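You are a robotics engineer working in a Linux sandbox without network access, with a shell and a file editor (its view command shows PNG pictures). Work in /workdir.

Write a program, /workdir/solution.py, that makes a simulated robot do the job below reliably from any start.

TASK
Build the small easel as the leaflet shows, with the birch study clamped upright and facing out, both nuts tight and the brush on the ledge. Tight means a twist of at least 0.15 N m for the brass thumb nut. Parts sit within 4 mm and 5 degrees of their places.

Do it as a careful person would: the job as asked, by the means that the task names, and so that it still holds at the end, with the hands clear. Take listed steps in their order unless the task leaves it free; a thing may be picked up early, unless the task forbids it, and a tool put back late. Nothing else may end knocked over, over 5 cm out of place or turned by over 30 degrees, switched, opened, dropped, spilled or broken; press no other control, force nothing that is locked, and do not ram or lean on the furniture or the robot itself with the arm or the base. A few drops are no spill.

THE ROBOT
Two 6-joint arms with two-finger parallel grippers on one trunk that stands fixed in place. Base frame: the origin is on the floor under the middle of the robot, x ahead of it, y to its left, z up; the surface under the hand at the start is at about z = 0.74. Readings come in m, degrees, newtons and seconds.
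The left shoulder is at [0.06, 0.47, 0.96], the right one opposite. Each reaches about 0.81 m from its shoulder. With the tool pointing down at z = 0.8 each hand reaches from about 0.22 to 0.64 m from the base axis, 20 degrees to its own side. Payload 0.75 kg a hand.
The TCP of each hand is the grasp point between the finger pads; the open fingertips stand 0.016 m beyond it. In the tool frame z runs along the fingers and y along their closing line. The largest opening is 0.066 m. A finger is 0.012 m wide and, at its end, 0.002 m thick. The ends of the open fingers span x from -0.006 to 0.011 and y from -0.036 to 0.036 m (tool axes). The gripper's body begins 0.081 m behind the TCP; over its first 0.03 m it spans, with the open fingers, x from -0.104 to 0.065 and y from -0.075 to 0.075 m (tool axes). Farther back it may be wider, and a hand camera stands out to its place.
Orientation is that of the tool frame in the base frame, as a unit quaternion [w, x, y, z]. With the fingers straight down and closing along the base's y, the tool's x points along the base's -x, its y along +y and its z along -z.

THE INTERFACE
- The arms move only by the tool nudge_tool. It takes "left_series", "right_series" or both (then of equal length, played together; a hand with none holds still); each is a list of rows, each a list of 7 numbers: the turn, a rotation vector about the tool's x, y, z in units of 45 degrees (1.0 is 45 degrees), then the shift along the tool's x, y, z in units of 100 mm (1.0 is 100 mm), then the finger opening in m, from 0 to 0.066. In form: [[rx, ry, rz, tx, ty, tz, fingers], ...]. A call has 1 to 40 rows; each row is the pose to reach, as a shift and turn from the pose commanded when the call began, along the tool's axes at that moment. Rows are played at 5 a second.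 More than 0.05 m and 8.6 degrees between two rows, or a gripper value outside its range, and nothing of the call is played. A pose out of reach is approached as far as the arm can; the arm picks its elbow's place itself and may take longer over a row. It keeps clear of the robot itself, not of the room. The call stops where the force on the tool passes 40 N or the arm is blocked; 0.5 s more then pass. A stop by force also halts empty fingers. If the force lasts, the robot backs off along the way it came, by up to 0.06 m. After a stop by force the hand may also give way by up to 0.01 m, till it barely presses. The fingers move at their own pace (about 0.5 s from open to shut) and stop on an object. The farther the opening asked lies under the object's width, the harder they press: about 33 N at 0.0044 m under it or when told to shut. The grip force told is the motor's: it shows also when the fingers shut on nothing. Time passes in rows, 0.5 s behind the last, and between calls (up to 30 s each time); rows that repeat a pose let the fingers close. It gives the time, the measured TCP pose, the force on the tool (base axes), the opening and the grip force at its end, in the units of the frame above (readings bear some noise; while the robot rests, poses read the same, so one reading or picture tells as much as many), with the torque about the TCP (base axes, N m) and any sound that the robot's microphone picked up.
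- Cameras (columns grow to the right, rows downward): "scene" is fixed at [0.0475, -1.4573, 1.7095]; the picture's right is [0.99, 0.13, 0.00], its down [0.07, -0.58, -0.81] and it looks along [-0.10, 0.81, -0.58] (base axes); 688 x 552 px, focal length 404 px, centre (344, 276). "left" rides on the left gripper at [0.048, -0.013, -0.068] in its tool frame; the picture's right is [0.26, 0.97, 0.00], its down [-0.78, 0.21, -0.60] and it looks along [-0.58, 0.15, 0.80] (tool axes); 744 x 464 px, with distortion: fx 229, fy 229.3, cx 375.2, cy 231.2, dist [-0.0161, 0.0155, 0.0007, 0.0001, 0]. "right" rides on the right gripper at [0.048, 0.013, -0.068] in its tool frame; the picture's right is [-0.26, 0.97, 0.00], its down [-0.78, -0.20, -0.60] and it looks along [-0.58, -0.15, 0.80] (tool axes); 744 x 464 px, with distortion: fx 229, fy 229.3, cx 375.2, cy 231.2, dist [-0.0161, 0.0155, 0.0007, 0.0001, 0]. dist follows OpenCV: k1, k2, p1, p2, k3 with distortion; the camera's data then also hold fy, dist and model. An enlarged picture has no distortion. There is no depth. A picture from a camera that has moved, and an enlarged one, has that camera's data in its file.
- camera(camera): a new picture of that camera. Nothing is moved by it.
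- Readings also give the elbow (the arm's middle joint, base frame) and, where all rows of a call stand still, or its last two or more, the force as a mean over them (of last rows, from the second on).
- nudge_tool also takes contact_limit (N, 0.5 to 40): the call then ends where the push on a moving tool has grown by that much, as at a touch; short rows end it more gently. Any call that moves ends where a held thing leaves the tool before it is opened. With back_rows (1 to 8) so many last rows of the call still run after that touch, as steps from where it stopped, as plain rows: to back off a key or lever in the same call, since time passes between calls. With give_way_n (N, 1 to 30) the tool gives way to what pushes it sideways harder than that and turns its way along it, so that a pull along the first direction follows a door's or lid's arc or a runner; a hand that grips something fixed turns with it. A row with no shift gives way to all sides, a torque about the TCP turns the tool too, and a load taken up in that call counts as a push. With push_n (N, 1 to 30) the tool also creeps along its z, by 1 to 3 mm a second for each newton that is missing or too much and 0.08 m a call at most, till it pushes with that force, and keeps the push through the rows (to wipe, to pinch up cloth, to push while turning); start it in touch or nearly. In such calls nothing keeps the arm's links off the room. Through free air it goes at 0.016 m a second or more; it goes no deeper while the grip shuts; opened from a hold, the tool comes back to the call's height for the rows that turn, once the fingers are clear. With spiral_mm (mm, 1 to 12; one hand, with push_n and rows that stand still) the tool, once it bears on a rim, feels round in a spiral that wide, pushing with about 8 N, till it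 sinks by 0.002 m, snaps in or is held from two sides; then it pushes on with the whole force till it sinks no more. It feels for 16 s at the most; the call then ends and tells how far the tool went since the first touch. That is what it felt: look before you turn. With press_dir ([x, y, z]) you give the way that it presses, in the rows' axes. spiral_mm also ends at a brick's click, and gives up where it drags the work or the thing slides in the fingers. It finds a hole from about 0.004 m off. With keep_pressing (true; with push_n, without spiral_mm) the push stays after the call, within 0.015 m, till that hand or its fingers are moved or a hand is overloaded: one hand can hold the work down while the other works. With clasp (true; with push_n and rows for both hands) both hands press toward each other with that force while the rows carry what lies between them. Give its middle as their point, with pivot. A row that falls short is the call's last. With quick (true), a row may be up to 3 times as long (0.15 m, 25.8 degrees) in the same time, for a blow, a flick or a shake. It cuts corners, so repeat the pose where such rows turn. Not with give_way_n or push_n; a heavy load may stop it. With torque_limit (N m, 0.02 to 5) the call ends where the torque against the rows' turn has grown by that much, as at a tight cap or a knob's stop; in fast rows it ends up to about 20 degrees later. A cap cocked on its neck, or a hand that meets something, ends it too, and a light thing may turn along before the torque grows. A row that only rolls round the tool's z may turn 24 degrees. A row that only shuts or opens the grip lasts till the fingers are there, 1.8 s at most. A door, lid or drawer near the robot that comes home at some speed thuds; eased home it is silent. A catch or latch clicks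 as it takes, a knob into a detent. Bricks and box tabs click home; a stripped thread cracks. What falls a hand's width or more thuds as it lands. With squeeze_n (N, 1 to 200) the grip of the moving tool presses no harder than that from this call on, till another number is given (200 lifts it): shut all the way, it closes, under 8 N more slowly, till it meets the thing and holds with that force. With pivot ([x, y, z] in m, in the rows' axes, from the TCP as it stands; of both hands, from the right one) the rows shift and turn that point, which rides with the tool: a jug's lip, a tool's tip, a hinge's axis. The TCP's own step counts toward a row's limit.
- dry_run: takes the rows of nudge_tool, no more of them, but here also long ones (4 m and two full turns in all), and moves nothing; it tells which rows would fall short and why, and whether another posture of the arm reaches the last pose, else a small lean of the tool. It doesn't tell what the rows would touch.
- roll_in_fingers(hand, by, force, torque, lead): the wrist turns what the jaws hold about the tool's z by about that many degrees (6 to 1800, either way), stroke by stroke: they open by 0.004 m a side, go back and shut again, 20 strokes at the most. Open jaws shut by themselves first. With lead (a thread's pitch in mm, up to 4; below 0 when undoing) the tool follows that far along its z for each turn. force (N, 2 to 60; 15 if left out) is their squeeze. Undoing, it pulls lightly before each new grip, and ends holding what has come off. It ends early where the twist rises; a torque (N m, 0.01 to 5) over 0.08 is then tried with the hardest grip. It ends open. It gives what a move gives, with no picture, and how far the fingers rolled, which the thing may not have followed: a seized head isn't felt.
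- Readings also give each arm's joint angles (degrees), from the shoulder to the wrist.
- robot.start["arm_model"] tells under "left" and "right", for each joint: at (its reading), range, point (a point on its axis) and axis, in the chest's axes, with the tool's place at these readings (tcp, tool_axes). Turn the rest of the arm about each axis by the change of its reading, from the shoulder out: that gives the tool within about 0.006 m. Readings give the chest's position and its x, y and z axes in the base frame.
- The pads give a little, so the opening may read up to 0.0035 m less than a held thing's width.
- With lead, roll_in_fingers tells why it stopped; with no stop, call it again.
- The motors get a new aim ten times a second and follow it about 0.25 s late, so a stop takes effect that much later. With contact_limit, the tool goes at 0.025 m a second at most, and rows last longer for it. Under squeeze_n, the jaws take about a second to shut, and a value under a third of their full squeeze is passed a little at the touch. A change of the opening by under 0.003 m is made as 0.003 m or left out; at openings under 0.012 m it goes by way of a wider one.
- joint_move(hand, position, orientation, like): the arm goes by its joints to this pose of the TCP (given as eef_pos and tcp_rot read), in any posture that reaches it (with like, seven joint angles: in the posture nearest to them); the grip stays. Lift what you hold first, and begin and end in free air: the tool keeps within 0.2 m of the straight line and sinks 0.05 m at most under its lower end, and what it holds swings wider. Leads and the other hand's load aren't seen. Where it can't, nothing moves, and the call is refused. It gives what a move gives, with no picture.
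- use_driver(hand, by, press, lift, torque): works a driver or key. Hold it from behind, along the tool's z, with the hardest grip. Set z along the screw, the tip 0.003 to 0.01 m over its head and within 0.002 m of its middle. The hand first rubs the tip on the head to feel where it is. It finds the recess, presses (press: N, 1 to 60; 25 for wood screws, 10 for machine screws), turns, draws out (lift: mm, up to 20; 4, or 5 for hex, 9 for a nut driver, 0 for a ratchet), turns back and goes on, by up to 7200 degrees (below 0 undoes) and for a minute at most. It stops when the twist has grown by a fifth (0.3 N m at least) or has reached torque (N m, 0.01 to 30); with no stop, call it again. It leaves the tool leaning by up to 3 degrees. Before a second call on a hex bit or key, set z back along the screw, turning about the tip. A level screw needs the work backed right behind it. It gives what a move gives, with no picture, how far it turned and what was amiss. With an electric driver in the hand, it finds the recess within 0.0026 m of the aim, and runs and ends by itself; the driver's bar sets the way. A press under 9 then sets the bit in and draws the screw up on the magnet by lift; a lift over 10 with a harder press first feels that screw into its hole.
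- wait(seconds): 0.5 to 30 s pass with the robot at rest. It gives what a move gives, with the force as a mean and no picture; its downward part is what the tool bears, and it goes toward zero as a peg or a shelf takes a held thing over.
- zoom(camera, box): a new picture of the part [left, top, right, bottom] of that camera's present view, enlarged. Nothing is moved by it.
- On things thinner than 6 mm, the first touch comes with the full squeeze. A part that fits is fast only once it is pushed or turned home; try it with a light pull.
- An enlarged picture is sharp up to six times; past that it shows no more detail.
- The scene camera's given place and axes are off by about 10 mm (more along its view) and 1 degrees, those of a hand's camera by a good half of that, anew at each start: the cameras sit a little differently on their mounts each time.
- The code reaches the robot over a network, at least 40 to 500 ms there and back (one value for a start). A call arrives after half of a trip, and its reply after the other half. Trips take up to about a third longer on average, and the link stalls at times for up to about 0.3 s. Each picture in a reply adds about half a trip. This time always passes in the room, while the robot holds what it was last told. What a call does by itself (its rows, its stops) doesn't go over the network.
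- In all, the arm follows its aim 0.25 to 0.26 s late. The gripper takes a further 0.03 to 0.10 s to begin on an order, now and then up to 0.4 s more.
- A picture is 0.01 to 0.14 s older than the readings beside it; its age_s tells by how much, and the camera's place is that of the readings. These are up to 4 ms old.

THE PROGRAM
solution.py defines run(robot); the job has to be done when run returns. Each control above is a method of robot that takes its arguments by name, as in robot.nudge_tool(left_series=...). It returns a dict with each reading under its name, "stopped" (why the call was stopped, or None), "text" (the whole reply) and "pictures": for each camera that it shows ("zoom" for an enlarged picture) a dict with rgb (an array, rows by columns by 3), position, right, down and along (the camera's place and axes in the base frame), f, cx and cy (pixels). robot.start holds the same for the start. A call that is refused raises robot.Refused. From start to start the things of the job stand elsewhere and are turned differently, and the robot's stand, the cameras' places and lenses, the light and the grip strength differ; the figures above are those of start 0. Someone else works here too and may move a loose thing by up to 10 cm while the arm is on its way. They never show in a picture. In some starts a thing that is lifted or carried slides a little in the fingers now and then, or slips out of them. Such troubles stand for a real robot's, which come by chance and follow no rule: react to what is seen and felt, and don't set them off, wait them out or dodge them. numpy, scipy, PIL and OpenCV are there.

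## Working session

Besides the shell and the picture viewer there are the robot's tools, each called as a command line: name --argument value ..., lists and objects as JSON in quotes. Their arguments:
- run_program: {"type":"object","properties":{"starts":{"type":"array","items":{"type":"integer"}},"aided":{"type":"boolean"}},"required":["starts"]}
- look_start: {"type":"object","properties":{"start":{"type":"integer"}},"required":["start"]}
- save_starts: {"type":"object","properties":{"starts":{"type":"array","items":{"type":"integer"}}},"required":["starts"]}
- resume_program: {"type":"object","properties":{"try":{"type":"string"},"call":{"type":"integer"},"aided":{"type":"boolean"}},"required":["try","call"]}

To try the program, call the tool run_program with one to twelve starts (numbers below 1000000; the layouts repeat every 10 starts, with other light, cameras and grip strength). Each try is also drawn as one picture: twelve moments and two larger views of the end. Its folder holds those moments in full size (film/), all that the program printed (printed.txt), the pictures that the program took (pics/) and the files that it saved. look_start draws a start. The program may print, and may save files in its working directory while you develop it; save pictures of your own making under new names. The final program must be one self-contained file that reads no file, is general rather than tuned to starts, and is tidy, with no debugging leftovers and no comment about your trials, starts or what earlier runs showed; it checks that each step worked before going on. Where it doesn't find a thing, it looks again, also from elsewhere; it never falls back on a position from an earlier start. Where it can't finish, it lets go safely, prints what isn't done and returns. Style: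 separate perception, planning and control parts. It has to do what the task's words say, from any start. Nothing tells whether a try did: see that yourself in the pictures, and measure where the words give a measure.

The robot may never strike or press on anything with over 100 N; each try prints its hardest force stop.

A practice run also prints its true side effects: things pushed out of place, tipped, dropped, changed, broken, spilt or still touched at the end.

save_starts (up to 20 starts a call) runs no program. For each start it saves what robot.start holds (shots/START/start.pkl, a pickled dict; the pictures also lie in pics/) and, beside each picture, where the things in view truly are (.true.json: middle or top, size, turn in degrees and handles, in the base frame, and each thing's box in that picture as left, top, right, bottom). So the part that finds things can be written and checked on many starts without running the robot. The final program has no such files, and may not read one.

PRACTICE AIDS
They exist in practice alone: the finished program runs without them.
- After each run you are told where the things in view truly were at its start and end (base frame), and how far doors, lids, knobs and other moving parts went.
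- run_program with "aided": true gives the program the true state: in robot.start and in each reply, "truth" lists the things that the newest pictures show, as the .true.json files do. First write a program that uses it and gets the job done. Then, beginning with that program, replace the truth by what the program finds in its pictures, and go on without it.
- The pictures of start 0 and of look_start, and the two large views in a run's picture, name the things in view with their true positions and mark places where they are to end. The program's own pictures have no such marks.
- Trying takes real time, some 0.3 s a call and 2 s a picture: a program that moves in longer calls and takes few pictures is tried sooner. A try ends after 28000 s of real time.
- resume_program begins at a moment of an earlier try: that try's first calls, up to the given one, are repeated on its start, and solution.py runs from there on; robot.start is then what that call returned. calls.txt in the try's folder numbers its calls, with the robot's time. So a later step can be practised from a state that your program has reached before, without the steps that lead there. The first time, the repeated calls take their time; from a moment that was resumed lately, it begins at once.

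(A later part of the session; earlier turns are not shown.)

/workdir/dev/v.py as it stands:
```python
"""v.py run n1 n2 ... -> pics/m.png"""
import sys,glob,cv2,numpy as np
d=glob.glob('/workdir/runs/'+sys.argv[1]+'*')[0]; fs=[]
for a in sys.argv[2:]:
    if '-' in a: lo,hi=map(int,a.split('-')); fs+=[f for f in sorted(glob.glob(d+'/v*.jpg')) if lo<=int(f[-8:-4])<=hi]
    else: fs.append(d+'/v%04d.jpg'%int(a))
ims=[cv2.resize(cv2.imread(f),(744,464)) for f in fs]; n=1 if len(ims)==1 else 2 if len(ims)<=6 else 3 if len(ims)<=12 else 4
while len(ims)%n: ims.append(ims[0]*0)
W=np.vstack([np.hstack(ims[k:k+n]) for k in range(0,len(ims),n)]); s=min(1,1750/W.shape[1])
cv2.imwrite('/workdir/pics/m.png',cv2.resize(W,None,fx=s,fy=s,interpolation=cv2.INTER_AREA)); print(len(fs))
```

```bash
cd /workdir && cat src/n_*.py src/o_*.py
```

```text
# ============================================================================
# CONTROL 2: moving about, looking, and handling a part
# ============================================================================


class Handling:
    def __init__(self, robot):
        self.robot, self.tracker = robot, Tracker(np.round(robot.start["chest position"], 3))
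        self.arms = {side: Arm(robot, self.tracker, side) for side in SIDES}
        for side in SIDES:
            self.arms[side].partner = self.arms[OTHER[side]]
        self.eyes, self.planner = Eyes(robot, self.tracker), Planner(self.tracker)

    # ---- moving about

    def drive(self, side, goals, gap=-0.002):
        """Goes to the first of some postures that has a gap round it and a free way to it. Tells whether there was one."""
        for goal in goals:
            route = np.isfinite(goal).all() and self.planner.route(side, goal, gap)
            if route:
                if not self.arms[side].follow(route[0], np.interp(route[1], (0.005, FAR), (SLOW, FAST))):
                    raise Trouble(f"the {side} arm was stopped on its way")
                return True
        return False

    def park(self, side):
        return self.drive(side, self.arms[side].solve(RESTING[side]))

    def travel(self, side, tools):
        """Goes to the first of some poses of the tool that it can, with an idle other arm sent home if that stands in the way."""
        goals, idle = self.arms[side].solve(np.array(tools)), not self.tracker.held(OTHER[side])
        if not (self.drive(side, goals) or idle and self.park(OTHER[side]) and self.drive(side, goals)):
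            raise Trouble(f"the {side} arm has no free way")

    def make_way(self, side, tools):
        """Sends the other arm home if it stands near some poses of this one."""
        postures = self.arms[side].solve(np.array(tools))
        space = self.planner.space(side, self.planner.arm(OTHER[side]))
        if space.gaps(postures[np.isfinite(postures).all(axis=1)], FULLY_OPEN).min(initial=FAR) < 0.025:
            self.park(OTHER[side])

    # ---- looking

    def watch(self, side, focus, names=(), busy=(), **options):
        """Brings a camera to where it sees the named parts near a focus, clear of some poses (busy) of the other tool."""
        subjects = [(shape_of(name), self.tracker.place(name)) for name in names]
        postures = [self.arms[OTHER[side]].solve(tool) for tool in busy]
        bodies = [body for angles in postures if np.isfinite(angles).all() for body in self.planner.arm(OTHER[side], angles)]
        return self.drive(side, self.planner.view(side, focus, subjects, busy=bodies, **options)[:5])

    def calibrate(self, side):
        self.arms[side].anchor()
        for opening in (0.03, FULLY_OPEN):
            self.arms[side].grip(opening)
            self.eyes.calibrate(side)

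    def find(self, names):
        """Looks over the board, each time where it has been seen least, till the named parts are known."""
        tracker, eyes = self.tracker, self.eyes
        grid = np.stack(np.meshgrid(*(np.arange(-half, half + 0.01, 0.025) for half in BOARD_HALF + 0.025), [0.01]), -1).reshape(-1, 3)
        wants, lookers = np.ones(len(grid)), [side for side in SIDES if not tracker.held(side)]
        for count in range(16):
            missing = [name for name in names if not tracker.knows(name)]
            if not missing:
                return
            points, views = apply(tracker.place("board") if tracker.knows("board") else IN_FRONT, grid), {}
            for side in lookers:
                if self.arms[side].fingers < FULLY_OPEN:
                    self.arms[side].grip(FULLY_OPEN)
                views[side] = self.planner.overview(side, points, wants, functools.partial(eyes.shown, side, eyes.covered(side, own=True)))
            side = max(views, key=lambda side: views[side][1])
            if self.drive(side, views[side][0][:2]) or self.park(OTHER[side]) and self.drive(side, views[side][0]):
                wants[eyes.shown(side, eyes.covered(side), apply(inv(tracker.place(side + " camera")), points))] *= 0.15
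                for hint in eyes.survey(side, missing, thorough=count > 7):
                    near = np.linalg.norm(points[:, None, :2] - hint[::5, :2], axis=2).min(axis=1) < 0.04
                    wants[near] = 30 * np.median(wants) / max(1, near.sum()) ** 0.5
        missing = [name for name in names if not tracker.knows(name)]
        if missing:
            raise Missing("cannot find: " + ", ".join(missing))

    def sight(self, side, name):
        """Measures a part from where the camera is. Tells whether it was seen."""
        return name in self.eyes.look(side, [name], self.eyes.whole(name), [name])

    def visit(self, name):
        """Measures a part from a good viewpoint. Tells whether it was seen."""
        middle, near = middle_of(name, self.tracker.place(name)), 0.1 + 0.3 * shape_of(name).size.max()
        sides = sorted(SIDES, key=lambda side: abs(SHOULDERS[side][1, 3] - middle[1]))
        return any(self.watch(side, middle, [name], distances=(near, 0.33), elevations=(20, 85)) and self.sight(side, name)
                   for side in sides if not self.tracker.held(side))

    def locate(self, name):
        """The same, but a part that is not there is forgotten."""
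        if not self.visit(name):
            self.tracker.forget(name)
            raise Trouble(f"the {name} is not where it was")

    def check_hold(self, side, name):
        """Measures a held part, with the other hand's camera if its own does not show it."""
        other, middle = OTHER[side], middle_of(name, self.tracker.place(name))
        if not (self.sight(side, name) or self.watch(other, middle, [name], distances=(0.18, 0.33)) and self.sight(other, name)):
            raise Trouble(f"the {name} is not seen in the fingers")

    # ---- taking and letting go

    def reach_for(self, side, name, grasp):
        """Brings the open fingers round a part, measuring it on the way."""
        tracker, arm, planned, opening = self.tracker, self.arms[side], self.tracker.place(name), grasp.openings[0]
        parent = tracker.parent[name]

        def target(back):
            return tracker.place(name) @ grasp.poses[0] @ shift(z=-back)

        def look_from(back):
            arm.settle(target(back), 0.004 if back > 0.03 else 0.002)
            if not self.sight(side, name) and parent == "room" and name != "base" and back > 0.03:
                self.locate(name)
                raise Trouble(f"the {name} does not show from the hand")
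            if np.linalg.norm(apply(tracker.place(name) - planned, grasp.poses[0][:3, 3])) > (0.015 if parent == "room" else 0.03):
                raise Trouble(f"the {name} has moved")

        if parent not in SIDES:
            self.make_way(side, [target(0), target(STAND_OFF), shift(z=LIFT) @ target(0)])
        if arm.fingers > opening + 0.003:
            arm.grip(opening)
        far = max(self.planner.stand_off(side, target(0), opening), 0.08 * (parent in SIDES))
        near = min(far, STAND_OFF)
        self.travel(side, [target(far), target(near)])
        arm.grip(opening)
        if apart(arm.tool(), target(0))[0] > near + 0.02:
            look_from(far)
        look_from(near)
        arm.settle(target(near), 0.004, loose=target(0)[:3, 2])
        look_from(0.02)
        if arm.settle(target(0.02), 0.002) > 0.005 or arm.settle(target(0), 0.0015) > 0.004:
            self.let_go(side, opening)
            raise Trouble(f"the fingers do not get round the {name}")

    def close_on(self, side, name, grasp):
        self.reach_for(side, name, grasp)
        if not -0.0045 < self.arms[side].grip(0) - grasp.widths[0] < 0.003:
            self.let_go(side, grasp.openings[0])
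            raise Trouble(f"the fingers did not close on the {name}")

    def take(self, side, name, grasp):
        self.close_on(side, name, grasp)
        hold = hold_of(name, grasp.poses[0])
        carry = adjoint(hold @ shift(*PINCH))
        self.tracker.add(name, side, inv(hold), carry @ spread((2, 0.7, 2), (2.5, 3, 1.5)) @ carry.T)

    def let_go(self, side, opening=None):
        """Opens the fingers and draws them back. What they held stays where it is."""
        tracker, arm, name = self.tracker, self.arms[side], self.tracker.held(side)
        if arm.fingers == 0:
            arm.relax()
        if name:
            tracker.attach(name, "room")
        arm.grip(opening or opening_for(tracker.opening[side]))
        arm.line(arm.tool() @ shift(z=-self.planner.stand_off(side, arm.tool(), arm.fingers)), free=False)

    def pick_up(self, side, name, grasp):
        """Lifts a part, and sets it down again if it does not come up as it should. The study would fall over, so it stays in the hand."""
        arm, tracker = self.arms[side], self.tracker
        self.take(side, name, grasp)
        below, hold = arm.tool(), tracker.local[name]
        try:
            if not arm.line(shift(z=LIFT) @ below):
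                raise Trouble(f"the {name} did not come up")
            self.check_hold(side, name)
            if apart(tracker.local[name], hold)[1] > 20:
                raise Trouble(f"the {name} has swung in the fingers")
        except Trouble:
            if arm.holds() and name != "study":
                arm.line(below, CREEP, free=False)
                self.let_go(side)
            if not arm.holds():
                tracker.forget(name)
            raise

    def hand_over(self, side, name, step):
        self.travel(side, [step.place @ inv(self.tracker.local[name])])
        self.sight(side, name)
        self.take(OTHER[side], name, step.grasp)
        self.let_go(side)
        self.check_hold(OTHER[side], name)

    def lay(self, side, name, step):
        tracker, arm = self.tracker, self.arms[side]

        def target(height):
            return shift(z=height) @ step.place @ inv(tracker.local[name])

        self.make_way(side, [target(0), target(LIFT), target(0) @ shift(z=-STAND_OFF)])
        self.travel(side, [target(LIFT)])
        self.eyes.look(side, ["board", name], self.eyes.whole(name, 0.1), [name])
        arm.settle(target(0.012), 0.002)
        self.sight(side, name)
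        arm.line(target(-0.003), CREEP, free=False)
        self.let_go(side)
        tracker.add(name, "room", flat_near(name, tracker.place(name)), shape_of(name).spread(2, 2))
        if not self.sight(side, name):
            self.locate(name)
        self.eyes.rest(name)


# ============================================================================
# CONTROL 3: seating a part on the easel, with the other hand's camera watching
# ============================================================================


class Seating:
    """One attempt to lower a held part onto its seat."""

    def __init__(self, handling, name, place):
        self.handling, self.tracker, self.planner, self.name = handling, handling.tracker, handling.planner, name
        self.side, self.fitting = self.tracker.parent[name], FITTINGS_OF[kind(name)]
        self.arm, self.seat = handling.arms[self.side], inv(self.tracker.place("base")) @ place
        self.tips = np.outer(self.fitting.tips, EY)
        self.guides, self.views = sorted({guide for gate in self.fitting.gates for guide in self.guides_at(gate)}), []

    def guides_at(self, height):
        return self.planner.posts(self.name, self.seat, height) or ["ledge" if self.tracker.parent.get("ledge") == "base" else "base"]

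    def place(self, height):
        return self.planner.over_seat(self.name, self.seat, height)

    def tool(self, height):
        return self.place(height) @ inv(self.tracker.local[self.name])

    def offsets(self):
        return self.planner.offsets(self.name, self.seat)

    def height(self):
        return self.offsets()[:, 2].mean()

    def astray(self):
        """How far the part is off its way down, and by how much it is turned."""
        return np.abs(self.offsets()[:, :2]).max(), apart(self.tracker.place(self.name), self.place(0))[1]

    def doubt(self):
        """How uncertain it is where the part is across its way down."""
        across, deviations = (inv(self.planner.easel()) @ self.tracker.place(self.name))[:2, :3], []
        slopes = [across @ np.c_[np.eye(3), -skew(point)] for point in (*self.tips, self.tips.mean(axis=0))]
        for guide in self.guides_at(self.height()):
            covariance = self.tracker.belief(guide, self.name)[1]
            deviations.append(min(np.linalg.eigvalsh(slope @ covariance @ slope.T)[-1] for slope in slopes) ** 0.5)
        return max(deviations)

    def new_view(self, height):
        """Brings the other hand's camera to a new view of the tips at about this height."""
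        watcher, top = OTHER[self.side], self.fitting.gates[0] + self.fitting.drop + HOVER
        busy = [self.tool(level) for level in np.linspace(0, top, 2 + int(top / 0.04))] + [self.tool(0) @ shift(z=-STAND_OFF)]
        near = 0.09 + 0.8 * np.ptp(self.fitting.tips)
        self.handling.watch(watcher, self.place(height)[:3, 3], [self.name] + self.guides, busy, distances=(near, 0.32), used=self.views)
        self.views.append(self.tracker.place(watcher + " camera")[:3, 3])

    def inspect(self, touched=(), wide=False):
        """Measures the part and what guides it with both cameras. Tells whether the part was seen."""
        eyes, names, touched = self.handling.eyes, self.guides + [self.name], set(touched)
        margin = np.array(list(itertools.product((-1, 1), repeat=3))) * (0.07 if wide else 0.04)
        around = (apply(self.tracker.place(self.name), self.tips)[:, None] + margin).reshape(-1, 3)
        seen = eyes.look(self.side, names, np.vstack([eyes.whole(self.name), around]), touched)
        seen |= eyes.look(OTHER[self.side], names, np.vstack([eyes.whole(self.name), around]) if wide else around, touched - seen)
        return self.name in seen

    def line_up(self, height):
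        """Holds the part right over its way down."""
        for attempt in range(7):
            tips, leeway = apply(self.tracker.local[self.name], np.vstack([self.tips, 0.05 * EZ])), self.fitting.leeway * (1 + 0.1 * attempt)
            self.arm.settle(self.tool(height), 0.35 * leeway, tips, self.planner.easel()[:3, 2])
            if not self.inspect() or self.doubt() > 0.45 * leeway:
                self.new_view(height)
            elif self.astray()[0] + 1.2 * self.doubt() < leeway and self.astray()[1] < 1.2 + 0.2 * attempt:
                return
        raise Trouble(f"the {self.name} cannot be lined up")

    def lower(self, height):
        """Lowers the part, which may rub. Tells whether it got there."""
        self.arm.line(self.tool(height), CREEP if self.height() - height < 0.03 else SLOW, free=False)
        self.inspect(["base", self.name, *self.guides])
        return self.height() < max(height, self.fitting.drop) + 0.0025

    def pass_gate(self, gate):
        """Lines the part up over a hole or a post and lowers it past that; from the last one in stages down to its seat."""
        fitting = self.fitting
        levels = [gate - 0.008] if gate > 0.015 else []
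        if gate == fitting.gates[-1]:
            levels += list(np.linspace(fitting.drop - 0.003, gate - 0.008, 1 + int(gate / 0.035), endpoint=False)[::-1])
        self.line_up(gate + fitting.drop + 0.005)
        return all(self.lower(level) or self.lower(level) for level in levels)

    def run(self):
        first = self.fitting.gates[0] + self.fitting.drop
        self.handling.make_way(self.side, [self.tool(0), self.tool(first + HOVER), self.tool(0) @ shift(z=-STAND_OFF)])
        if self.planner.progress(self.name) == "loose":
            self.handling.travel(self.side, [self.planner.approach(self.name) @ self.tool(0)])
        self.new_view(first)
        self.inspect([self.name], wide=True)
        for _ in range(3):
            if all(map(self.pass_gate, self.fitting.gates)):
                return
            self.arm.line(self.tool(first + 0.012), free=False)
            self.new_view(first)
            self.inspect([self.name], wide=True)
        raise Trouble(f"the {self.name} does not go down")
```

```bash
cd /workdir && cat dev/lg.sh; cat dev/hooks.py | head -120; W=150 dev/lg.sh 032_start53 735 790 | head -70
```

```text
#!/bin/bash
# lg.sh run from to [pattern to drop]
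awk -v a=$2 -v b=$3 '$1>=a && $1<=b' /workdir/runs/$1*/log.txt | grep -v "CHECKP\|> find\|${4:-xxxx}" | sed 's/ \+/ /g; s/ \[\[.*//' | cut -d' ' -f2,4- | cut -c1-${W:-170}

# ---------------------------------------------------------------- DEV HOOKS
import pickle,time,base64,zlib,traceback,os
np.set_printoptions(precision=1,suppress=True,linewidth=200)
class Counting:
    def __init__(s,robot,n): s.robot,s.start,s.n,s.clock,s.truth=robot,robot.start,n,0,{}
    def __getattr__(s,name):
        f=getattr(s.robot,name)
        if name=='Refused': return f
        def call(**kw):
            s.n+=1; r=f(**kw); s.clock=r.get('clock',s.clock)
            if r.get('truth'): s.truth=r['truth']
            extra=[l for l in r['text'].split('\n') if not l.startswith(('left_','right_','chest','clock','right joints','left joints','stops so far','truth')) and name not in('zoom','camera')]
            if extra: log('   !',name,' | '.join(extra)[:600])
            return r
        return call
R=None; LOGF=None; SHOTS=[]; CUR=[None]
def log(*a):
    LOGF.write('%4d %5.0f '%(R.n,R.clock)+' '.join(str(x) for x in a)+'\n'); LOGF.flush()
def short(v):
    if isinstance(v,np.ndarray): return str((v[:3,3]*1e3)) if v.shape==(4,4) else (str(v.round(3)) if v.size<4 else '..')
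    if isinstance(v,Grasps): return 'pinch%s z%s y%s'%(apply(v.poses[0],PINCH)*1e3,v.poses[0][:3,2],v.poses[0][:3,1])
    if isinstance(v,Step): return '%s %.1f'%(v.action,v.cost)
    if isinstance(v,float): return '%.4f'%v
    if isinstance(v,(list,tuple)): return '['+','.join(short(x) for x in v[:4])+']'
    return str(v)[:40]
def trace(cls,name,after=None,before=True):
    f=getattr(cls,name)
    def g(self,*a,**k):
        if before: log('>',name,*map(short,a))
        r=f(self,*a,**k)
        if after: after(self,r,*a,**k)
        return r
    setattr(cls,name,g)
def flush_pic():
    if CUR[0] is None: return
    n,side,pic,items,state=CUR[0]; CUR[0]=None
    im=np.clip(pic.rgb,0,255).astype(np.uint8); raw=im.copy(); y=16
    for name,fit in items:
        for u,a in zip(fit.outline.pixels,fit.agree): cv2.circle(im,tuple(int(v) for v in np.rint(u*8)),9,(0,200,0) if a>.3 else (255,0,0),-1,cv2.LINE_AA,3)
    cv2.putText(im,'%d %s '%(n,side)+' '.join('%s %.2f'%(a,f.quality) for a,f in items),(4,y),0,.5,(255,0,255),1,cv2.LINE_AA)
    cv2.imwrite('v%04d.jpg'%n,im[...,::-1],[1,85])
    if KEEP: pickle.dump((side,pic.f,pic.centre,pic.tint,state),open('v%04d.pkl'%n,'wb'))
    if items: log('    see',n,side,' '.join('%s %.2f/%d%s'%(a,f.quality,f.count,'/s%.2f'%f.support if f.support<.25 else '') for a,f in items))
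def state_of(T): return pickle.dumps(T.__dict__)
def new_pic(eyes,pic,side,*a,**k): flush_pic(); CUR[0]=(R.n,side,pic,[],state_of(eyes.tracker))
trace(Eyes,'picture',new_pic,False)
def took(T,r,frame,name,fit):
    if CUR[0]: CUR[0][3].append((name,fit))
trace(Tracker,'take',took,False)
LAST=[None]
trace(Eyes,'fit',lambda e,f,*a,**k:LAST.__setitem__(0,f if LAST[0] is None or (f and f.quality>LAST[0].quality) else LAST[0]),False)
def measured(eyes,ok,side,pic,name,*a,**k):
    if ok is not None and not ok and CUR[0]: CUR[0][3].append(('BAD-'+name,LAST[0]))
    LAST[0]=None
trace(Eyes,'measure',measured,False)
for n in ('look','survey','calibrate'): trace(Eyes,n,lambda *a,**k:flush_pic(),False)
def followed(arm,ok,path,pace,free=True,**k):
    T=arm.tracker; goal=T.linkage(arm.side).tool(path[-1])@T.local[arm.side]; e=(arm.tool()-goal)[:3,3]*1e3
    log('    move',arm.side,'%.0fmm'%(1e3*np.linalg.norm(ARM.tool(path[-1])[:3,3]-ARM.tool(path[0])[:3,3])),'' if free else 'contact','' if ok else 'STOPPED','err',e,'%.1fdeg'%apart(goal,arm.tool())[1],'F',np.array(arm.reply[arm.side+'_ft_force']),'w %.1f'%(1e3*T.opening[arm.side]))
trace(Arm,'follow',followed,False)
trace(Arm,'grip',lambda a,r,o:log('    grip',a.side,'%.1f -> %.1f'%(o*1e3,r*1e3),a.reply[a.side+'_finger_force']),False)
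trace(Arm,'resume')
trace(Dragging,'inspect',lambda d,r,*a,**k:log('  * drag',d.name,d.tracker.local[d.name][:3,3]*1e3,'yaw %.1f wrist %.1f'%(heading(d.tracker.local[d.name]),d.wrist()[2]),'friction %.1f'%d.friction,'study',(d.tracker.local['study'][:3,3]*1e3),turn_of(inv(SOCKETS)@d.tracker.local['study'])),False)
for n in ('park','find','visit','reach_for','let_go','hand_over','lay','watch'): trace(Handling,n)
def inspected(s,r,*a,**k):
    T=s.tracker; g=to_twist(inv(T.local[s.name])) 
    log('  * %s offs'%s.name,(s.offsets()*1e3).ravel(),'turn',turn_of(inv(s.place(0))@T.place(s.name)),'doubt %.2f'%(1e3*s.doubt()),'pinch',apply(inv(T.local[s.name]),PINCH)*1e3,'z',(inv(T.local[s.name])[:3,2]*57.3))
trace(Seating,'inspect',inspected,False)
for n in ('line_up','lower'): trace(Seating,n)
trace(Screwing,'sweep',lambda s,r,*a,**k:log('  * twist %.3f idle %.3f roll %.0f small %d'%(s.twist(),np.median(s.idle),s.roll(),s.small_steps)),False)
trace(Screwing,'inspect',lambda s,r,*a,**k:log('  * nut height %.2f'%(1e3*s.height()),apply(inv(s.axis())@s.arm.tool(),NUT_PINCH)*1e3),False)
trace(Planner,'grasp_along',lambda p,r,name,places:log('PLAN drag',name,len(places),short(r) if r else None,places[-1][:3,3]*1e3),False)
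for n in ('first_step','next_step'): trace(Planner,n,lambda p,r,name,*a,**k:log('PLAN',name,short(r) if r else None,r and p.tracker.linkage(r[0]).solve(r[2].place@r[1].poses[0]).round()),False)
def report(job):
    T=job.tracker
    for n in T.children('base'):
        k=FITTINGS_OF[kind(n)]; e=min((inv(SOCKETS@s@a)@T.local[n] for s in k.seats for a in k.alike),key=lambda m:apart(m,np.eye(4))[0]+1e-4*apart(m,np.eye(4))[1])
        log('  = ',n,e[:3,3]*1e3,turn_of(e))
def save(job):
    d={'n':R.n,'T':job.tracker.__dict__,'tint':job.eyes.tint,'lens':{s:(l.f,l.centre,l.size) for s,l in job.eyes.lens.items()},
       'arms':{s:dict(command=a.command,direction=a.direction,fingers=a.fingers,lag=a.lag.__dict__,reply={k:v for k,v in a.reply.items() if k not in('pictures','arm_model')}) for s,a in job.arms.items()},
       'job':{k:v for k,v in job.__dict__.items() if k not in('robot','tracker','arms','eyes','planner','seat')},'step':STEP[0]}
    pickle.dump(d,open('ck%04d.pkl'%R.n,'wb')); log('CHECKPOINT',R.n)
STEP=[0]
_advance=Job.advance
def advance(job,*a,**k): save(job); return _advance(job,*a,**k)
Job.advance=advance
_drag=Job.drag
def drag(job,*a,**k): save(job); return _drag(job,*a,**k)
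Job.drag=drag
_init=Trouble.__init__
def tinit(s,*a): log('TROUBLE',*a); _init(s,*a)
Trouble.__init__=tinit
def run(robot):
    global R,LOGF
    LOGF=open('log.txt','w'); t0=time.time()
    if RESUME:
        d=pickle.loads(zlib.decompress(base64.b64decode(RESUME))); R=Counting(robot,d['n'])
        R.start=dict(d['arms']['left']['reply'],pictures={s:dict(f=l[0],cx=l[1][0]+.5,cy=l[1][1]+.5,rgb=np.zeros((l[2][1],l[2][0],3))) for s,l in d['lens'].items()}); R.start['chest position']=[0,0,.96]
        job=Job(R); job.tracker.__dict__.update(d['T']); job.eyes.tint=d['tint']; job.__dict__.update(d['job'])
        for s,a in d['arms'].items(): job.arms[s].lag.__dict__.update(a.pop('lag')); job.arms[s].__dict__.update(a)
        first=d['step']
    else: R=Counting(robot,0); job=Job(R); first=0
    try:
        if 'experiment' in globals(): experiment(job)
        else:
            for k,step in enumerate(job.steps()):
                if k>=UNTIL: break
                if k>=first: STEP[0]=k; log('STEP',k); save(job); step(); report(job)
            STEP[0]=k+(k<UNTIL)
    except Trouble as t:
        print('Not done:',t); save(job)
        if GIVE: job.give_up()
    except Exception: log(traceback.format_exc()); print(traceback.format_exc()[-900:])
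    flush_pic(); save(job)
    T=job.tracker
    for n in T.parts(): log('END',n,T.parent[n],middle_of(n,T.place(n))*1e3,'%.1f'%heading(T.place(n)@(ry(-90) if kind(n) in('mast','upright') else np.eye(4))))
    print('calls',R.n,'clock',R.clock,'real %.0f'%(time.time()-t0),'cpu %.0f'%time.process_time())
735 see 735 right base 0.77/140 rail 0.69/147 nut 1 0.73/110
735 * nut height 2.10 [ 0.3 -0.1 7.2]
736 grip right 0.0 -> 24.0 23.1
737 move right 2mm contact err [ 0.8 1.5 -0.1] 0.5deg F [-1.5 -1.3 3. ] w 24.0
737 * twist 0.104 idle 0.086 roll -42 small 0
738 move right 1mm contact err [ 0.7 0.5 -0.4] 0.4deg F [-2.1 -1. 3.2] w 24.0
738 * twist 0.096 idle 0.087 roll 41 small 0
739 move right 1mm contact err [-0.7 -0.3 -0.2] 0.3deg F [5.7 4.6 2.8] w 24.0
739 * twist 0.096 idle 0.088 roll 124 small 0
741 grip right 36.2 -> 36.0 0.1
743 move right 2mm contact err [-0.8 -0.5 0.4] 0.2deg F [2.7 2.5 0.1] w 36.0
743 * twist -0.066 idle 0.089 roll -125 small 0
744 see 744 right base 0.77/144 rail 0.68/155 nut 1 0.75/110
744 * nut height 1.47 [-1. 0.2 7.3]
745 grip right 0.0 -> 23.7 23.1
746 ! nudge_tool stopped in row 11 (right hand): the torque grew by the amount asked; the commanded pose is now the measured one
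746 > resume
748 move right 3mm contact STOPPED err [-0.8 -0.7 0.1] 27.0deg F [-2.4 -2. 1. ] w 23.5
748 * twist -0.026 idle 0.089 roll -68 small 0
749 move right 0mm contact err [ 0.2 0.2 -0.3] 0.2deg F [-1.9 -2.1 1.5] w 23.5
749 * twist 0.237 idle 0.089 roll -65 small 4
750 move right 0mm contact err [ 0.4 0.7 -0.4] 0.7deg F [-4.1 -3.7 0.6] w 23.5
750 * twist 0.274 idle 0.089 roll -63 small 4
751 move right 0mm contact err [ 0. 0.5 -0.4] 0.5deg F [-1.1 -1.8 2.8] w 23.5
751 * twist 0.320 idle 0.089 roll -60 small 4
752 move right 0mm contact err [ 0. 1.1 -0.3] 0.7deg F [-5.5 -3.9 -0.5] w 23.7
752 * twist 0.364 idle 0.089 roll -57 small 4
752 > let_go right
754 grip right 36.7 -> 36.6 0.0
755 move right 50mm contact err [ 0.4 -0.3 -0. ] 0.4deg F [-6.3 -5.4 -3.9] w 36.6
756 see 756 right base 0.97/216 rail 0.85/116 BAD-nut 1 0.58/102
756 TROUBLE the nut 1 is not seen on its stud
758 see 758 right base 0.98/306
758 > park left
759 move left 2mm err [ 0.3 0.5 -1.1] 0.2deg F [-2.4 0.9 -2.5] w 36.6
759 > reach_for right nut 1 pinch[-0.9 1.2 7. ] z[-0. 0. -1.] y[ 0.8 0.6 -0. ]
759 > park left
760 move left 1mm err [-0.2 -0.3 -0.8] 0.3deg F [-0.7 0.7 -1.9] w 36.6
761 move right 3mm err [ 0.1 -0.9 0.8] 0.2deg F [0.1 0.3 0.3] w 36.6
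762 grip right 37.2 -> 36.6 0.0
763 see 763 right base 0.64/75/s0.03 nut 1 0.67/108
764 move right 31mm err [0.2 0.8 0.5] 0.3deg F [6.5 5.1 2.7] w 36.6
765 see 765 right base 0.76/56/s0.04 nut 1 0.71/108
766 move right 21mm err [ 0.2 -0.2 0.4] 0.1deg F [5.9 4. 1.2] w 36.6
767 grip right 0.0 -> 23.7 22.8
768 ! nudge_tool stopped in row 4 (right hand): the torque grew by the amount asked; the commanded pose is now the measured one
768 > resume
770 move right 3mm contact STOPPED err [-2.5 -0.4 1.4] 79.1deg F [-3.7 -2.3 0.7] w 23.5
770 * twist -0.057 idle 0.060 roll -121 small 0
771 move right 0mm contact err [0.3 0.5 0.1] 0.5deg F [-2.8 -2.9 2.3] w 23.5
771 * twist 0.259 idle 0.060 roll -118 small 4
772 move right 0mm contact err [-0.8 1.1 0.2] 0.9deg F [1.5 0.8 0. ] w 23.7
772 * twist 0.315 idle 0.060 roll -115 small 4
772 > let_go right
774 grip right 36.7 -> 36.6 0.0
775 move right 50mm contact err [ 0.2 0.4 -0.2] 0.2deg F [-6.5 -5.5 -3.6] w 36.6
776 see 776 right base 0.83/175/s0.12 rail 0.64/156 nut 1 0.64/104
776 * nut height 2.18 [-1.2 3. 56.8]
776 = ledge [ 0.3 -0.1 1.1] [ 0.1 -0.1 -0. ]
776 = upright 1 [-0.3 -0.3 0.9] [-0.1 1.6 -0.6]
776 = upright 2 [-0.4 1.6 1. ] [ 0.5 -1.6 0. ]
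776 = clamp [-4.7 -0.6 -0.7] [ 0.4 -4.5 -0. ]
776 = nut 1 [-5.6 4.3 2.3] [-0.6 -2.2 -0.2]
776 = mast [ 0.1 -1.8 1. ] [-0.8 1.7 -0.3]
776 = rail [-7.3 -1. 0.2] [ 0. -1.4 0.2]
776 = study [2.2 2.2 1.2] [0.2 1.6 0.2]
776 STEP 14
776 PLAN nut 2 [left,pinch[2.8 0.5 9.5] z[ 0.6 0.1 -0.8] y[ 0.2 -1. 0. ],lay 0.6] [ -50. 55. 67. -40. 32. -117.]
776 > reach_for left nut 2 pinch[2.8 0.5 9.5] z[ 0.6 0.1 -0.8] y[ 0.2 -1. 0. ]
777 move left 454mm err [ 0.4 -0.2 1.6] 0.7deg F [-2.8 1.8 1.5] w 36.6
```

```bash
cd /workdir && python dev/v.py 032_start53 744 756 763 776 && ls runs/032_start53 | grep -v '^v\|^ck' && cat runs/032_start53/printed.txt
```

```text
4
calls.txt
film
film.png
log.txt
pics
printed.txt
solution.py
Trying again: the study does not slide
Trying again: the study does not slide
Trying again: the study does not slide
Trying again: the nut 1 is not seen on its stud
calls 1101 clock 2368.7 real 3918 cpu 136
```

View /workdir/pics/m.png

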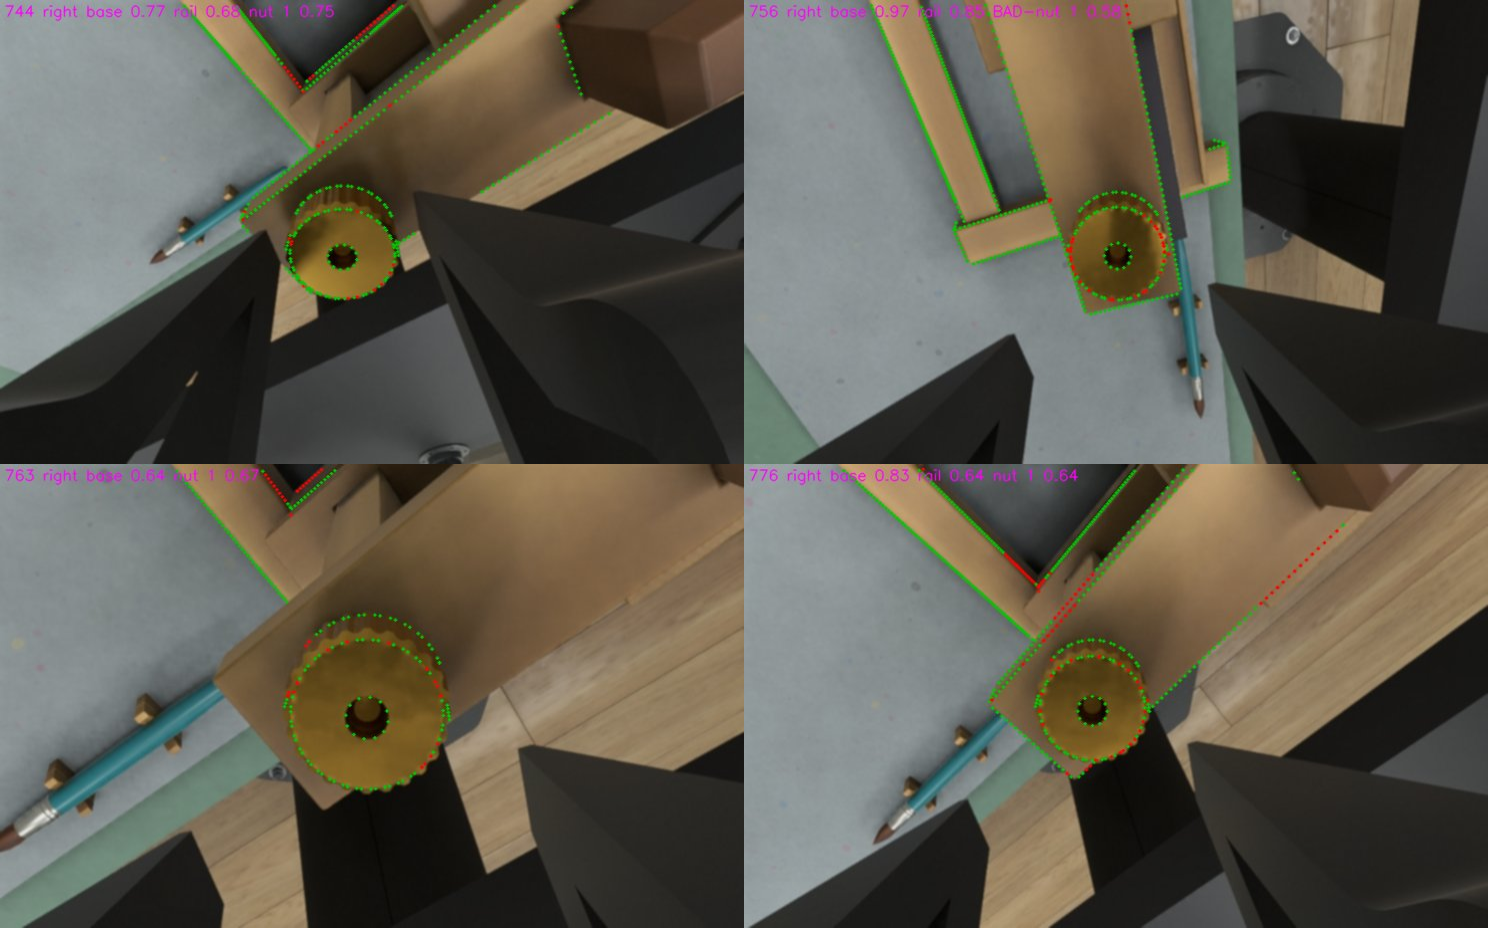

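```bash
cd /workdir && for d in runs/031_start4* runs/032_start5*; do echo -n "$(basename $d): "; grep -B3 -A0 "nut height" $d/log.txt | awk '/50mm contact|[0-9]+mm contact err/ {m=$6} /see/ {s=$0} /nut height/ { n=split(s,a," "); q=""; for(i=1;i<=n;i++) if(a[i]=="nut") q=a[i+2]; sub(/\/.*/,"",q); printf "%s(%s)%s ", $6, q, ($NF+0>30?"*":"") } END {print ""}' ; done | cut -c1-330
```

```text
031_start40: 
031_start41: 6.00(0.71) 5.31(0.73) 4.20(0.72) 4.28(0.73) 3.94(0.71) 3.34(0.76) 2.87(0.72) 2.27(0.74) 1.66(0.75) 1.59(0.68)* 5.82(0.76) 5.79(0.77) 5.30(0.76) 4.81(0.77) 4.22(0.79) 3.55(0.80) 3.05(0.78) 2.44(0.77) 2.01(0.76) 2.03(0.68) 
031_start42: 5.39(0.69) 5.04(0.73) 4.63(0.74) 4.16(0.75) 3.76(0.74) 3.22(0.74) 2.62(0.76) 1.99(0.77) 1.41(0.77) 1.97(0.70)* 5.64(0.74) 5.15(0.75) 4.66(0.73) 4.15(0.76) 3.59(0.75) 2.94(0.77) 2.48(0.77) 2.44(0.77) 1.79(0.78) 1.50(0.71)* 
031_start43: 
031_start44: 
031_start45: 6.03(0.75) 5.71(0.76) 5.16(0.75) 4.65(0.75) 4.15(0.76) 3.47(0.77) 2.83(0.74) 2.03(0.80) 1.56(0.79) 1.93(0.58)* 6.09(0.76) 5.63(0.75) 4.89(0.77) 4.34(0.79) 3.93(0.80) 3.33(0.81) 2.68(0.78) 1.94(0.81) 1.34(0.81) 1.57(0.65)* 
031_start46: 
031_start47: 7.60(0.76) 6.82(0.78) 5.95(0.76) 5.12(0.74) 4.35(0.73) 3.70(0.73) 3.03(0.72) 2.42(0.74) 1.67(0.74) 1.09(0.61)* 7.01(0.79) 6.38(0.80) 5.76(0.79) 4.83(0.78) 4.16(0.75) 3.64(0.79) 3.09(0.77) 2.38(0.76) 1.49(0.79) 1.55(0.70)* 
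031_start48: 
031_start49: 6.39(0.71) 5.54(0.70) 4.94(0.71) 3.99(0.72) 3.43(0.72) 2.70(0.72) 2.03(0.72) 1.45(0.72) 0.90(0.74) 0.90(0.83)* 6.60(0.73) 5.82(0.74) 5.24(0.72) 4.52(0.76) 3.62(0.72) 3.14(0.74) 2.71(0.78) 2.22(0.77) 1.47(0.78) 0.98(0.72)* 
032_start50: 5.45(0.74) 4.98(0.74) 4.38(0.76) 3.92(0.74) 3.23(0.73) 2.77(0.75) 2.14(0.74) 1.53(0.76) 0.31(0.84)* 6.05(0.76) 5.41(0.78) 5.20(0.80) 4.48(0.77) 3.73(0.81) 3.00(0.79) 2.69(0.79) 2.17(0.78) 1.49(0.79) 1.87(0.66)* 
032_start51: 6.07(0.69) 5.61(0.73) 5.18(0.72) 4.69(0.72) 4.35(0.74) 3.87(0.72) 3.18(0.71) 2.56(0.72) 1.43(0.76) 1.39(0.76)* 6.47(0.71) 5.91(0.76) 5.45(0.74) 4.99(0.80) 4.28(0.75) 3.61(0.77) 3.22(0.76) 2.81(0.78) 2.03(0.77) 2.06(0.81)* 
032_start52: 6.41(0.73) 5.86(0.74) 5.24(0.76) 4.69(0.75) 4.16(0.76) 3.43(0.75) 2.91(0.77) 2.13(0.78) 1.48(0.78) 1.84(0.64)* 5.60(0.71) 5.37(0.75) 4.95(0.73) 4.19(0.74) 3.66(0.76) 3.07(0.77) 2.62(0.75) 2.07(0.76) 1.33(0.76) 1.71(0.74)* 
032_start53: 5.82(0.72) 5.52(0.70) 5.14(0.74) 4.56(0.74) 3.98(0.74) 3.30(0.74) 2.65(0.72) 2.10(0.73) 1.47(0.75) 2.18(0.64)* 6.62(0.74) 5.82(0.72) 5.30(0.78) 4.68(0.75) 4.06(0.75) 3.43(0.74) 2.92(0.76) 2.34(0.78) 1.92(0.80) 0.87(0.67)* 
032_start54: 5.99(0.75) 5.55(0.73) 4.93(0.73) 4.40(0.69) 3.73(0.74) 3.06(0.78) 2.45(0.77) 1.78(0.77) 1.43(0.72)* 6.50(0.78) 5.74(0.77) 5.14(0.75) 4.46(0.76) 3.80(0.76) 3.03(0.78) 2.63(0.78) 1.90(0.79) 1.18(0.77) 1.41(0.73)* 
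032_start55: 6.28(0.72) 5.93(0.76) 5.45(0.72) 4.85(0.72) 4.26(0.75) 3.75(0.73) 3.00(0.72) 2.40(0.75) 1.74(0.79) 0.85(0.70)* 6.47(0.73) 6.02(0.77) 5.50(0.76) 4.98(0.79) 4.23(0.76) 3.40(0.78) 2.86(0.78) 2.35(0.79) 1.60(0.80) 0.72(0.72)* 
032_start56: 
032_start57: 5.23(0.73) 4.69(0.74) 4.00(0.74) 3.32(0.78) 2.73(0.77) 2.02(0.75) 1.62(0.73) 0.92(0.75) 0.47(0.74)* 6.49(0.75) 5.78(0.74) 5.24(0.76) 4.42(0.75) 3.99(0.78) 3.13(0.75) 2.60(0.77) 1.99(0.78) 1.23(0.78) 1.93(0.69)* 
032_start58: 5.98(0.68) 5.59(0.70) 5.02(0.68) 4.56(0.72) 3.86(0.69) 3.21(0.73) 2.58(0.71) 1.97(0.73) 1.27(0.73) 1.83(0.66)* 5.80(0.74) 5.33(0.72) 4.75(0.76) 4.31(0.75) 3.80(0.76) 3.16(0.78) 2.61(0.77) 2.10(0.74) 1.33(0.76) 1.32(0.74)* 
032_start59: 5.10(0.70) 5.09(0.70) 4.61(0.70) 4.09(0.70) 3.64(0.67) 3.14(0.71) 2.74(0.71) 2.00(0.70) -0.72(0.73)* 5.59(0.74) 5.81(0.74) 5.25(0.73) 4.72(0.75) 4.19(0.73) 3.61(0.76) 2.96(0.79) 2.44(0.77) 1.74(0.77) 1.16(0.77) 1.38(0.78)* 
```

```bash
cd /workdir && grep -n "STEP\|TROUBLE" runs/032_start54/log.txt | tail -22 | cut -c1-120; cat runs/032_start54/printed.txt
```

```text
32:  30    40 STEP 2
66:  52    91 STEP 3
117:  83   138 STEP 4
192: 132   218 STEP 5
290: 194   305 STEP 6
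348: 227   355 STEP 7
396: 254   396 STEP 8
403: 254   396 STEP 9
432: 272   433 TROUBLE the study does not slide
473: 300   477 TROUBLE the study does not slide
519: 332   523 TROUBLE the study does not slide
554: 357   565 TROUBLE the study does not slide
613: 395   625 STEP 10
729: 469   734 STEP 11
816: 521   808 STEP 12
913: 585   893 STEP 13
1112: 718  1238 STEP 14
1330: 871  1608 STEP 15
1476: 971  1716 STEP 16
1491: 973  1723 STEP 17
1568:1025  1844 TROUBLE the brush cannot be lined up
1613:1049  1878 STEP 18
Trying again: the study does not slide
Trying again: the study does not slide
Trying again: the study does not slide
Trying again: the study does not slide
Trying again: the brush cannot be lined up
calls 1052 clock 1890.2 real 3423 cpu 110
```

```bash
cd /workdir && W=170 dev/lg.sh 032_start54 871 975 "see\|move\|grip\| = " | head -90
```

```text
871 * nut height 1.41 [ 0.3 -0.8 56.6]
871 STEP 15
871 PLAN drag base 28 [right,pinch[-72. 107. 13.] z[ 0.5 0. -0.9] y[0. 1. 0.],24] [507.5 -18.6 750.9]
871 > reach_for right base pinch[-72. 107. 13.] z[ 0.5 0. -0.9] y[0. 1. 0.]
879 > watch left [ 0.5 -0.2 0.8] [base,study]
883 * drag base [ 438.3 -244.8 751.3] yaw -3.0 wrist -3.4 friction 6.5 study [-35.9 2.1 59.8] [ 0. 1.7 -0. ]
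886 * drag base [ 459.9 -235.1 751.2] yaw -3.2 wrist -2.0 friction 6.9 study [-35.8 1.9 59.7] [0. 1.5 0.1]
889 * drag base [ 475.1 -209.4 751.3] yaw -1.6 wrist -0.3 friction 7.8 study [-35.6 1.8 59.7] [0. 1.4 0. ]
892 * drag base [ 481.4 -179.5 751.1] yaw -1.3 wrist -0.2 friction 9.0 study [-35.6 1.8 59.7] [0.1 1.3 0.1]
895 * drag base [ 481.5 -151.6 751.1] yaw -0.6 wrist 0.3 friction 8.9 study [-35.7 1.8 59.8] [0.1 1.3 0.1]
898 * drag base [ 480.9 -118.3 750.9] yaw 0.0 wrist 0.4 friction 8.0 study [-35.7 1.8 59.8] [0.2 1.3 0.1]
901 * drag base [484.6 -96.2 750.9] yaw -1.4 wrist -1.1 friction 9.3 study [-35.7 1.6 59.8] [ 0.1 1.4 -0. ]
904 * drag base [486.5 -90.8 750.8] yaw -2.5 wrist -2.0 friction 11.8 study [-35.8 1.7 59.9] [0.2 1.4 0. ]
907 * drag base [484.3 -82.6 750.7] yaw -2.3 wrist -1.6 friction 13.5 study [-35.5 1.5 60. ] [ 0.1 1.6 -0. ]
910 * drag base [485.3 -79.8 750.6] yaw -3.0 wrist -1.7 friction 14.0 study [-35.6 1.5 60.1] [0.1 1.6 0.1]
913 * drag base [485.2 -79.4 750.7] yaw -2.9 wrist -0.8 friction 14.0 study [-35.5 1.5 60.1] [0.1 1.7 0.1]
916 * drag base [484.5 -78.9 750.7] yaw -2.7 wrist -0.1 friction 14.0 study [-35.4 1.4 60.2] [ 0.1 1.8 -0. ]
919 * drag base [484.4 -78.8 750.8] yaw -2.6 wrist 0.4 friction 14.0 study [-35.4 1.4 60.4] [ 0.1 1.8 -0. ]
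922 * drag base [484.3 -78.4 750.7] yaw -2.6 wrist 1.0 friction 14.0 study [-35.7 1.4 60.4] [0.1 2. 0.1]
925 * drag base [484.4 -78.2 750.7] yaw -2.6 wrist 1.5 friction 14.0 study [-35.6 1.4 60.2] [0.2 1.9 0.1]
925 > let_go right
930 * drag base [484.7 -78.9 750.6] yaw -2.8 wrist 1.3 friction 14.0 study [-36. 1.2 60.3] [0.2 2. 0.3]
930 PLAN drag base 6 [left,pinch[-72. 107. 13.] z[ 0.6 0. -0.8] y[0. 1. 0.],6] [507.5 -18.6 750.9]
930 > reach_for left base pinch[-72. 107. 13.] z[ 0.6 0. -0.8] y[0. 1. 0.]
930 > park right
938 > watch right [ 0.5 -0. 0.8] [base,study]
942 * drag base [485. -52.2 750.9] yaw -2.5 wrist 1.4 friction 8.3 study [-35.7 1.8 60. ] [ 0.1 1.8 -0. ]
945 * drag base [498.2 -26.2 751. ] yaw -2.7 wrist 2.4 friction 9.4 study [-35.4 2. 59.8] [ 0.1 1.7 -0.2]
948 * drag base [498.9 -25.4 751. ] yaw -2.7 wrist 3.1 friction 10.4 study [-35.4 2.2 59.8] [ 0.1 1.6 -0.1]
951 * drag base [500.6 -24.1 751. ] yaw -2.6 wrist 4.3 friction 11.2 study [-35.3 2.3 59.8] [ 0.1 1.6 -0.1]
954 * drag base [502.3 -22.2 751. ] yaw -2.2 wrist 5.9 friction 11.4 study [-35.3 2.3 59.8] [ 0.1 1.6 -0.1]
957 * drag base [503.7 -21. 751. ] yaw -2.0 wrist 7.0 friction 11.3 study [-35.3 2.4 59.8] [ 0.1 1.6 -0.1]
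960 * drag base [500.3 -25.5 751.3] yaw 1.4 wrist 6.8 friction 8.0 study [-35.3 2.3 59.2] [0.3 1.3 0.1]
963 * drag base [505. -20.7 751.2] yaw -0.1 wrist 4.9 friction 8.5 study [-35.3 2.4 59.4] [ 0.2 1.3 -0. ]
966 * drag base [505.8 -19.4 751.2] yaw -0.5 wrist 4.5 friction 8.5 study [-35.3 2.5 59.5] [ 0.1 1.3 -0.1]
966 > let_go left
971 * drag base [506.2 -19.4 750.9] yaw -0.5 wrist 4.4 friction 8.5 study [-35.5 2.2 59.6] [-0. 1.4 -0.1]
971 STEP 16
971 > visit study
971 > watch right [ 0.5 -0. 0.9] [study]
973 STEP 17
973 PLAN brush [right,pinch[ 0. 0. -1.5] z[ 0. -0. -1.] y[-1. -0. 0.],seat 0.4] [ 58. 47. 65. -31. 55. -17.]
973 > reach_for right brush pinch[ 0. 0. -1.5] z[ 0. -0. -1.] y[-1. -0. 0.]
973 > park left
```

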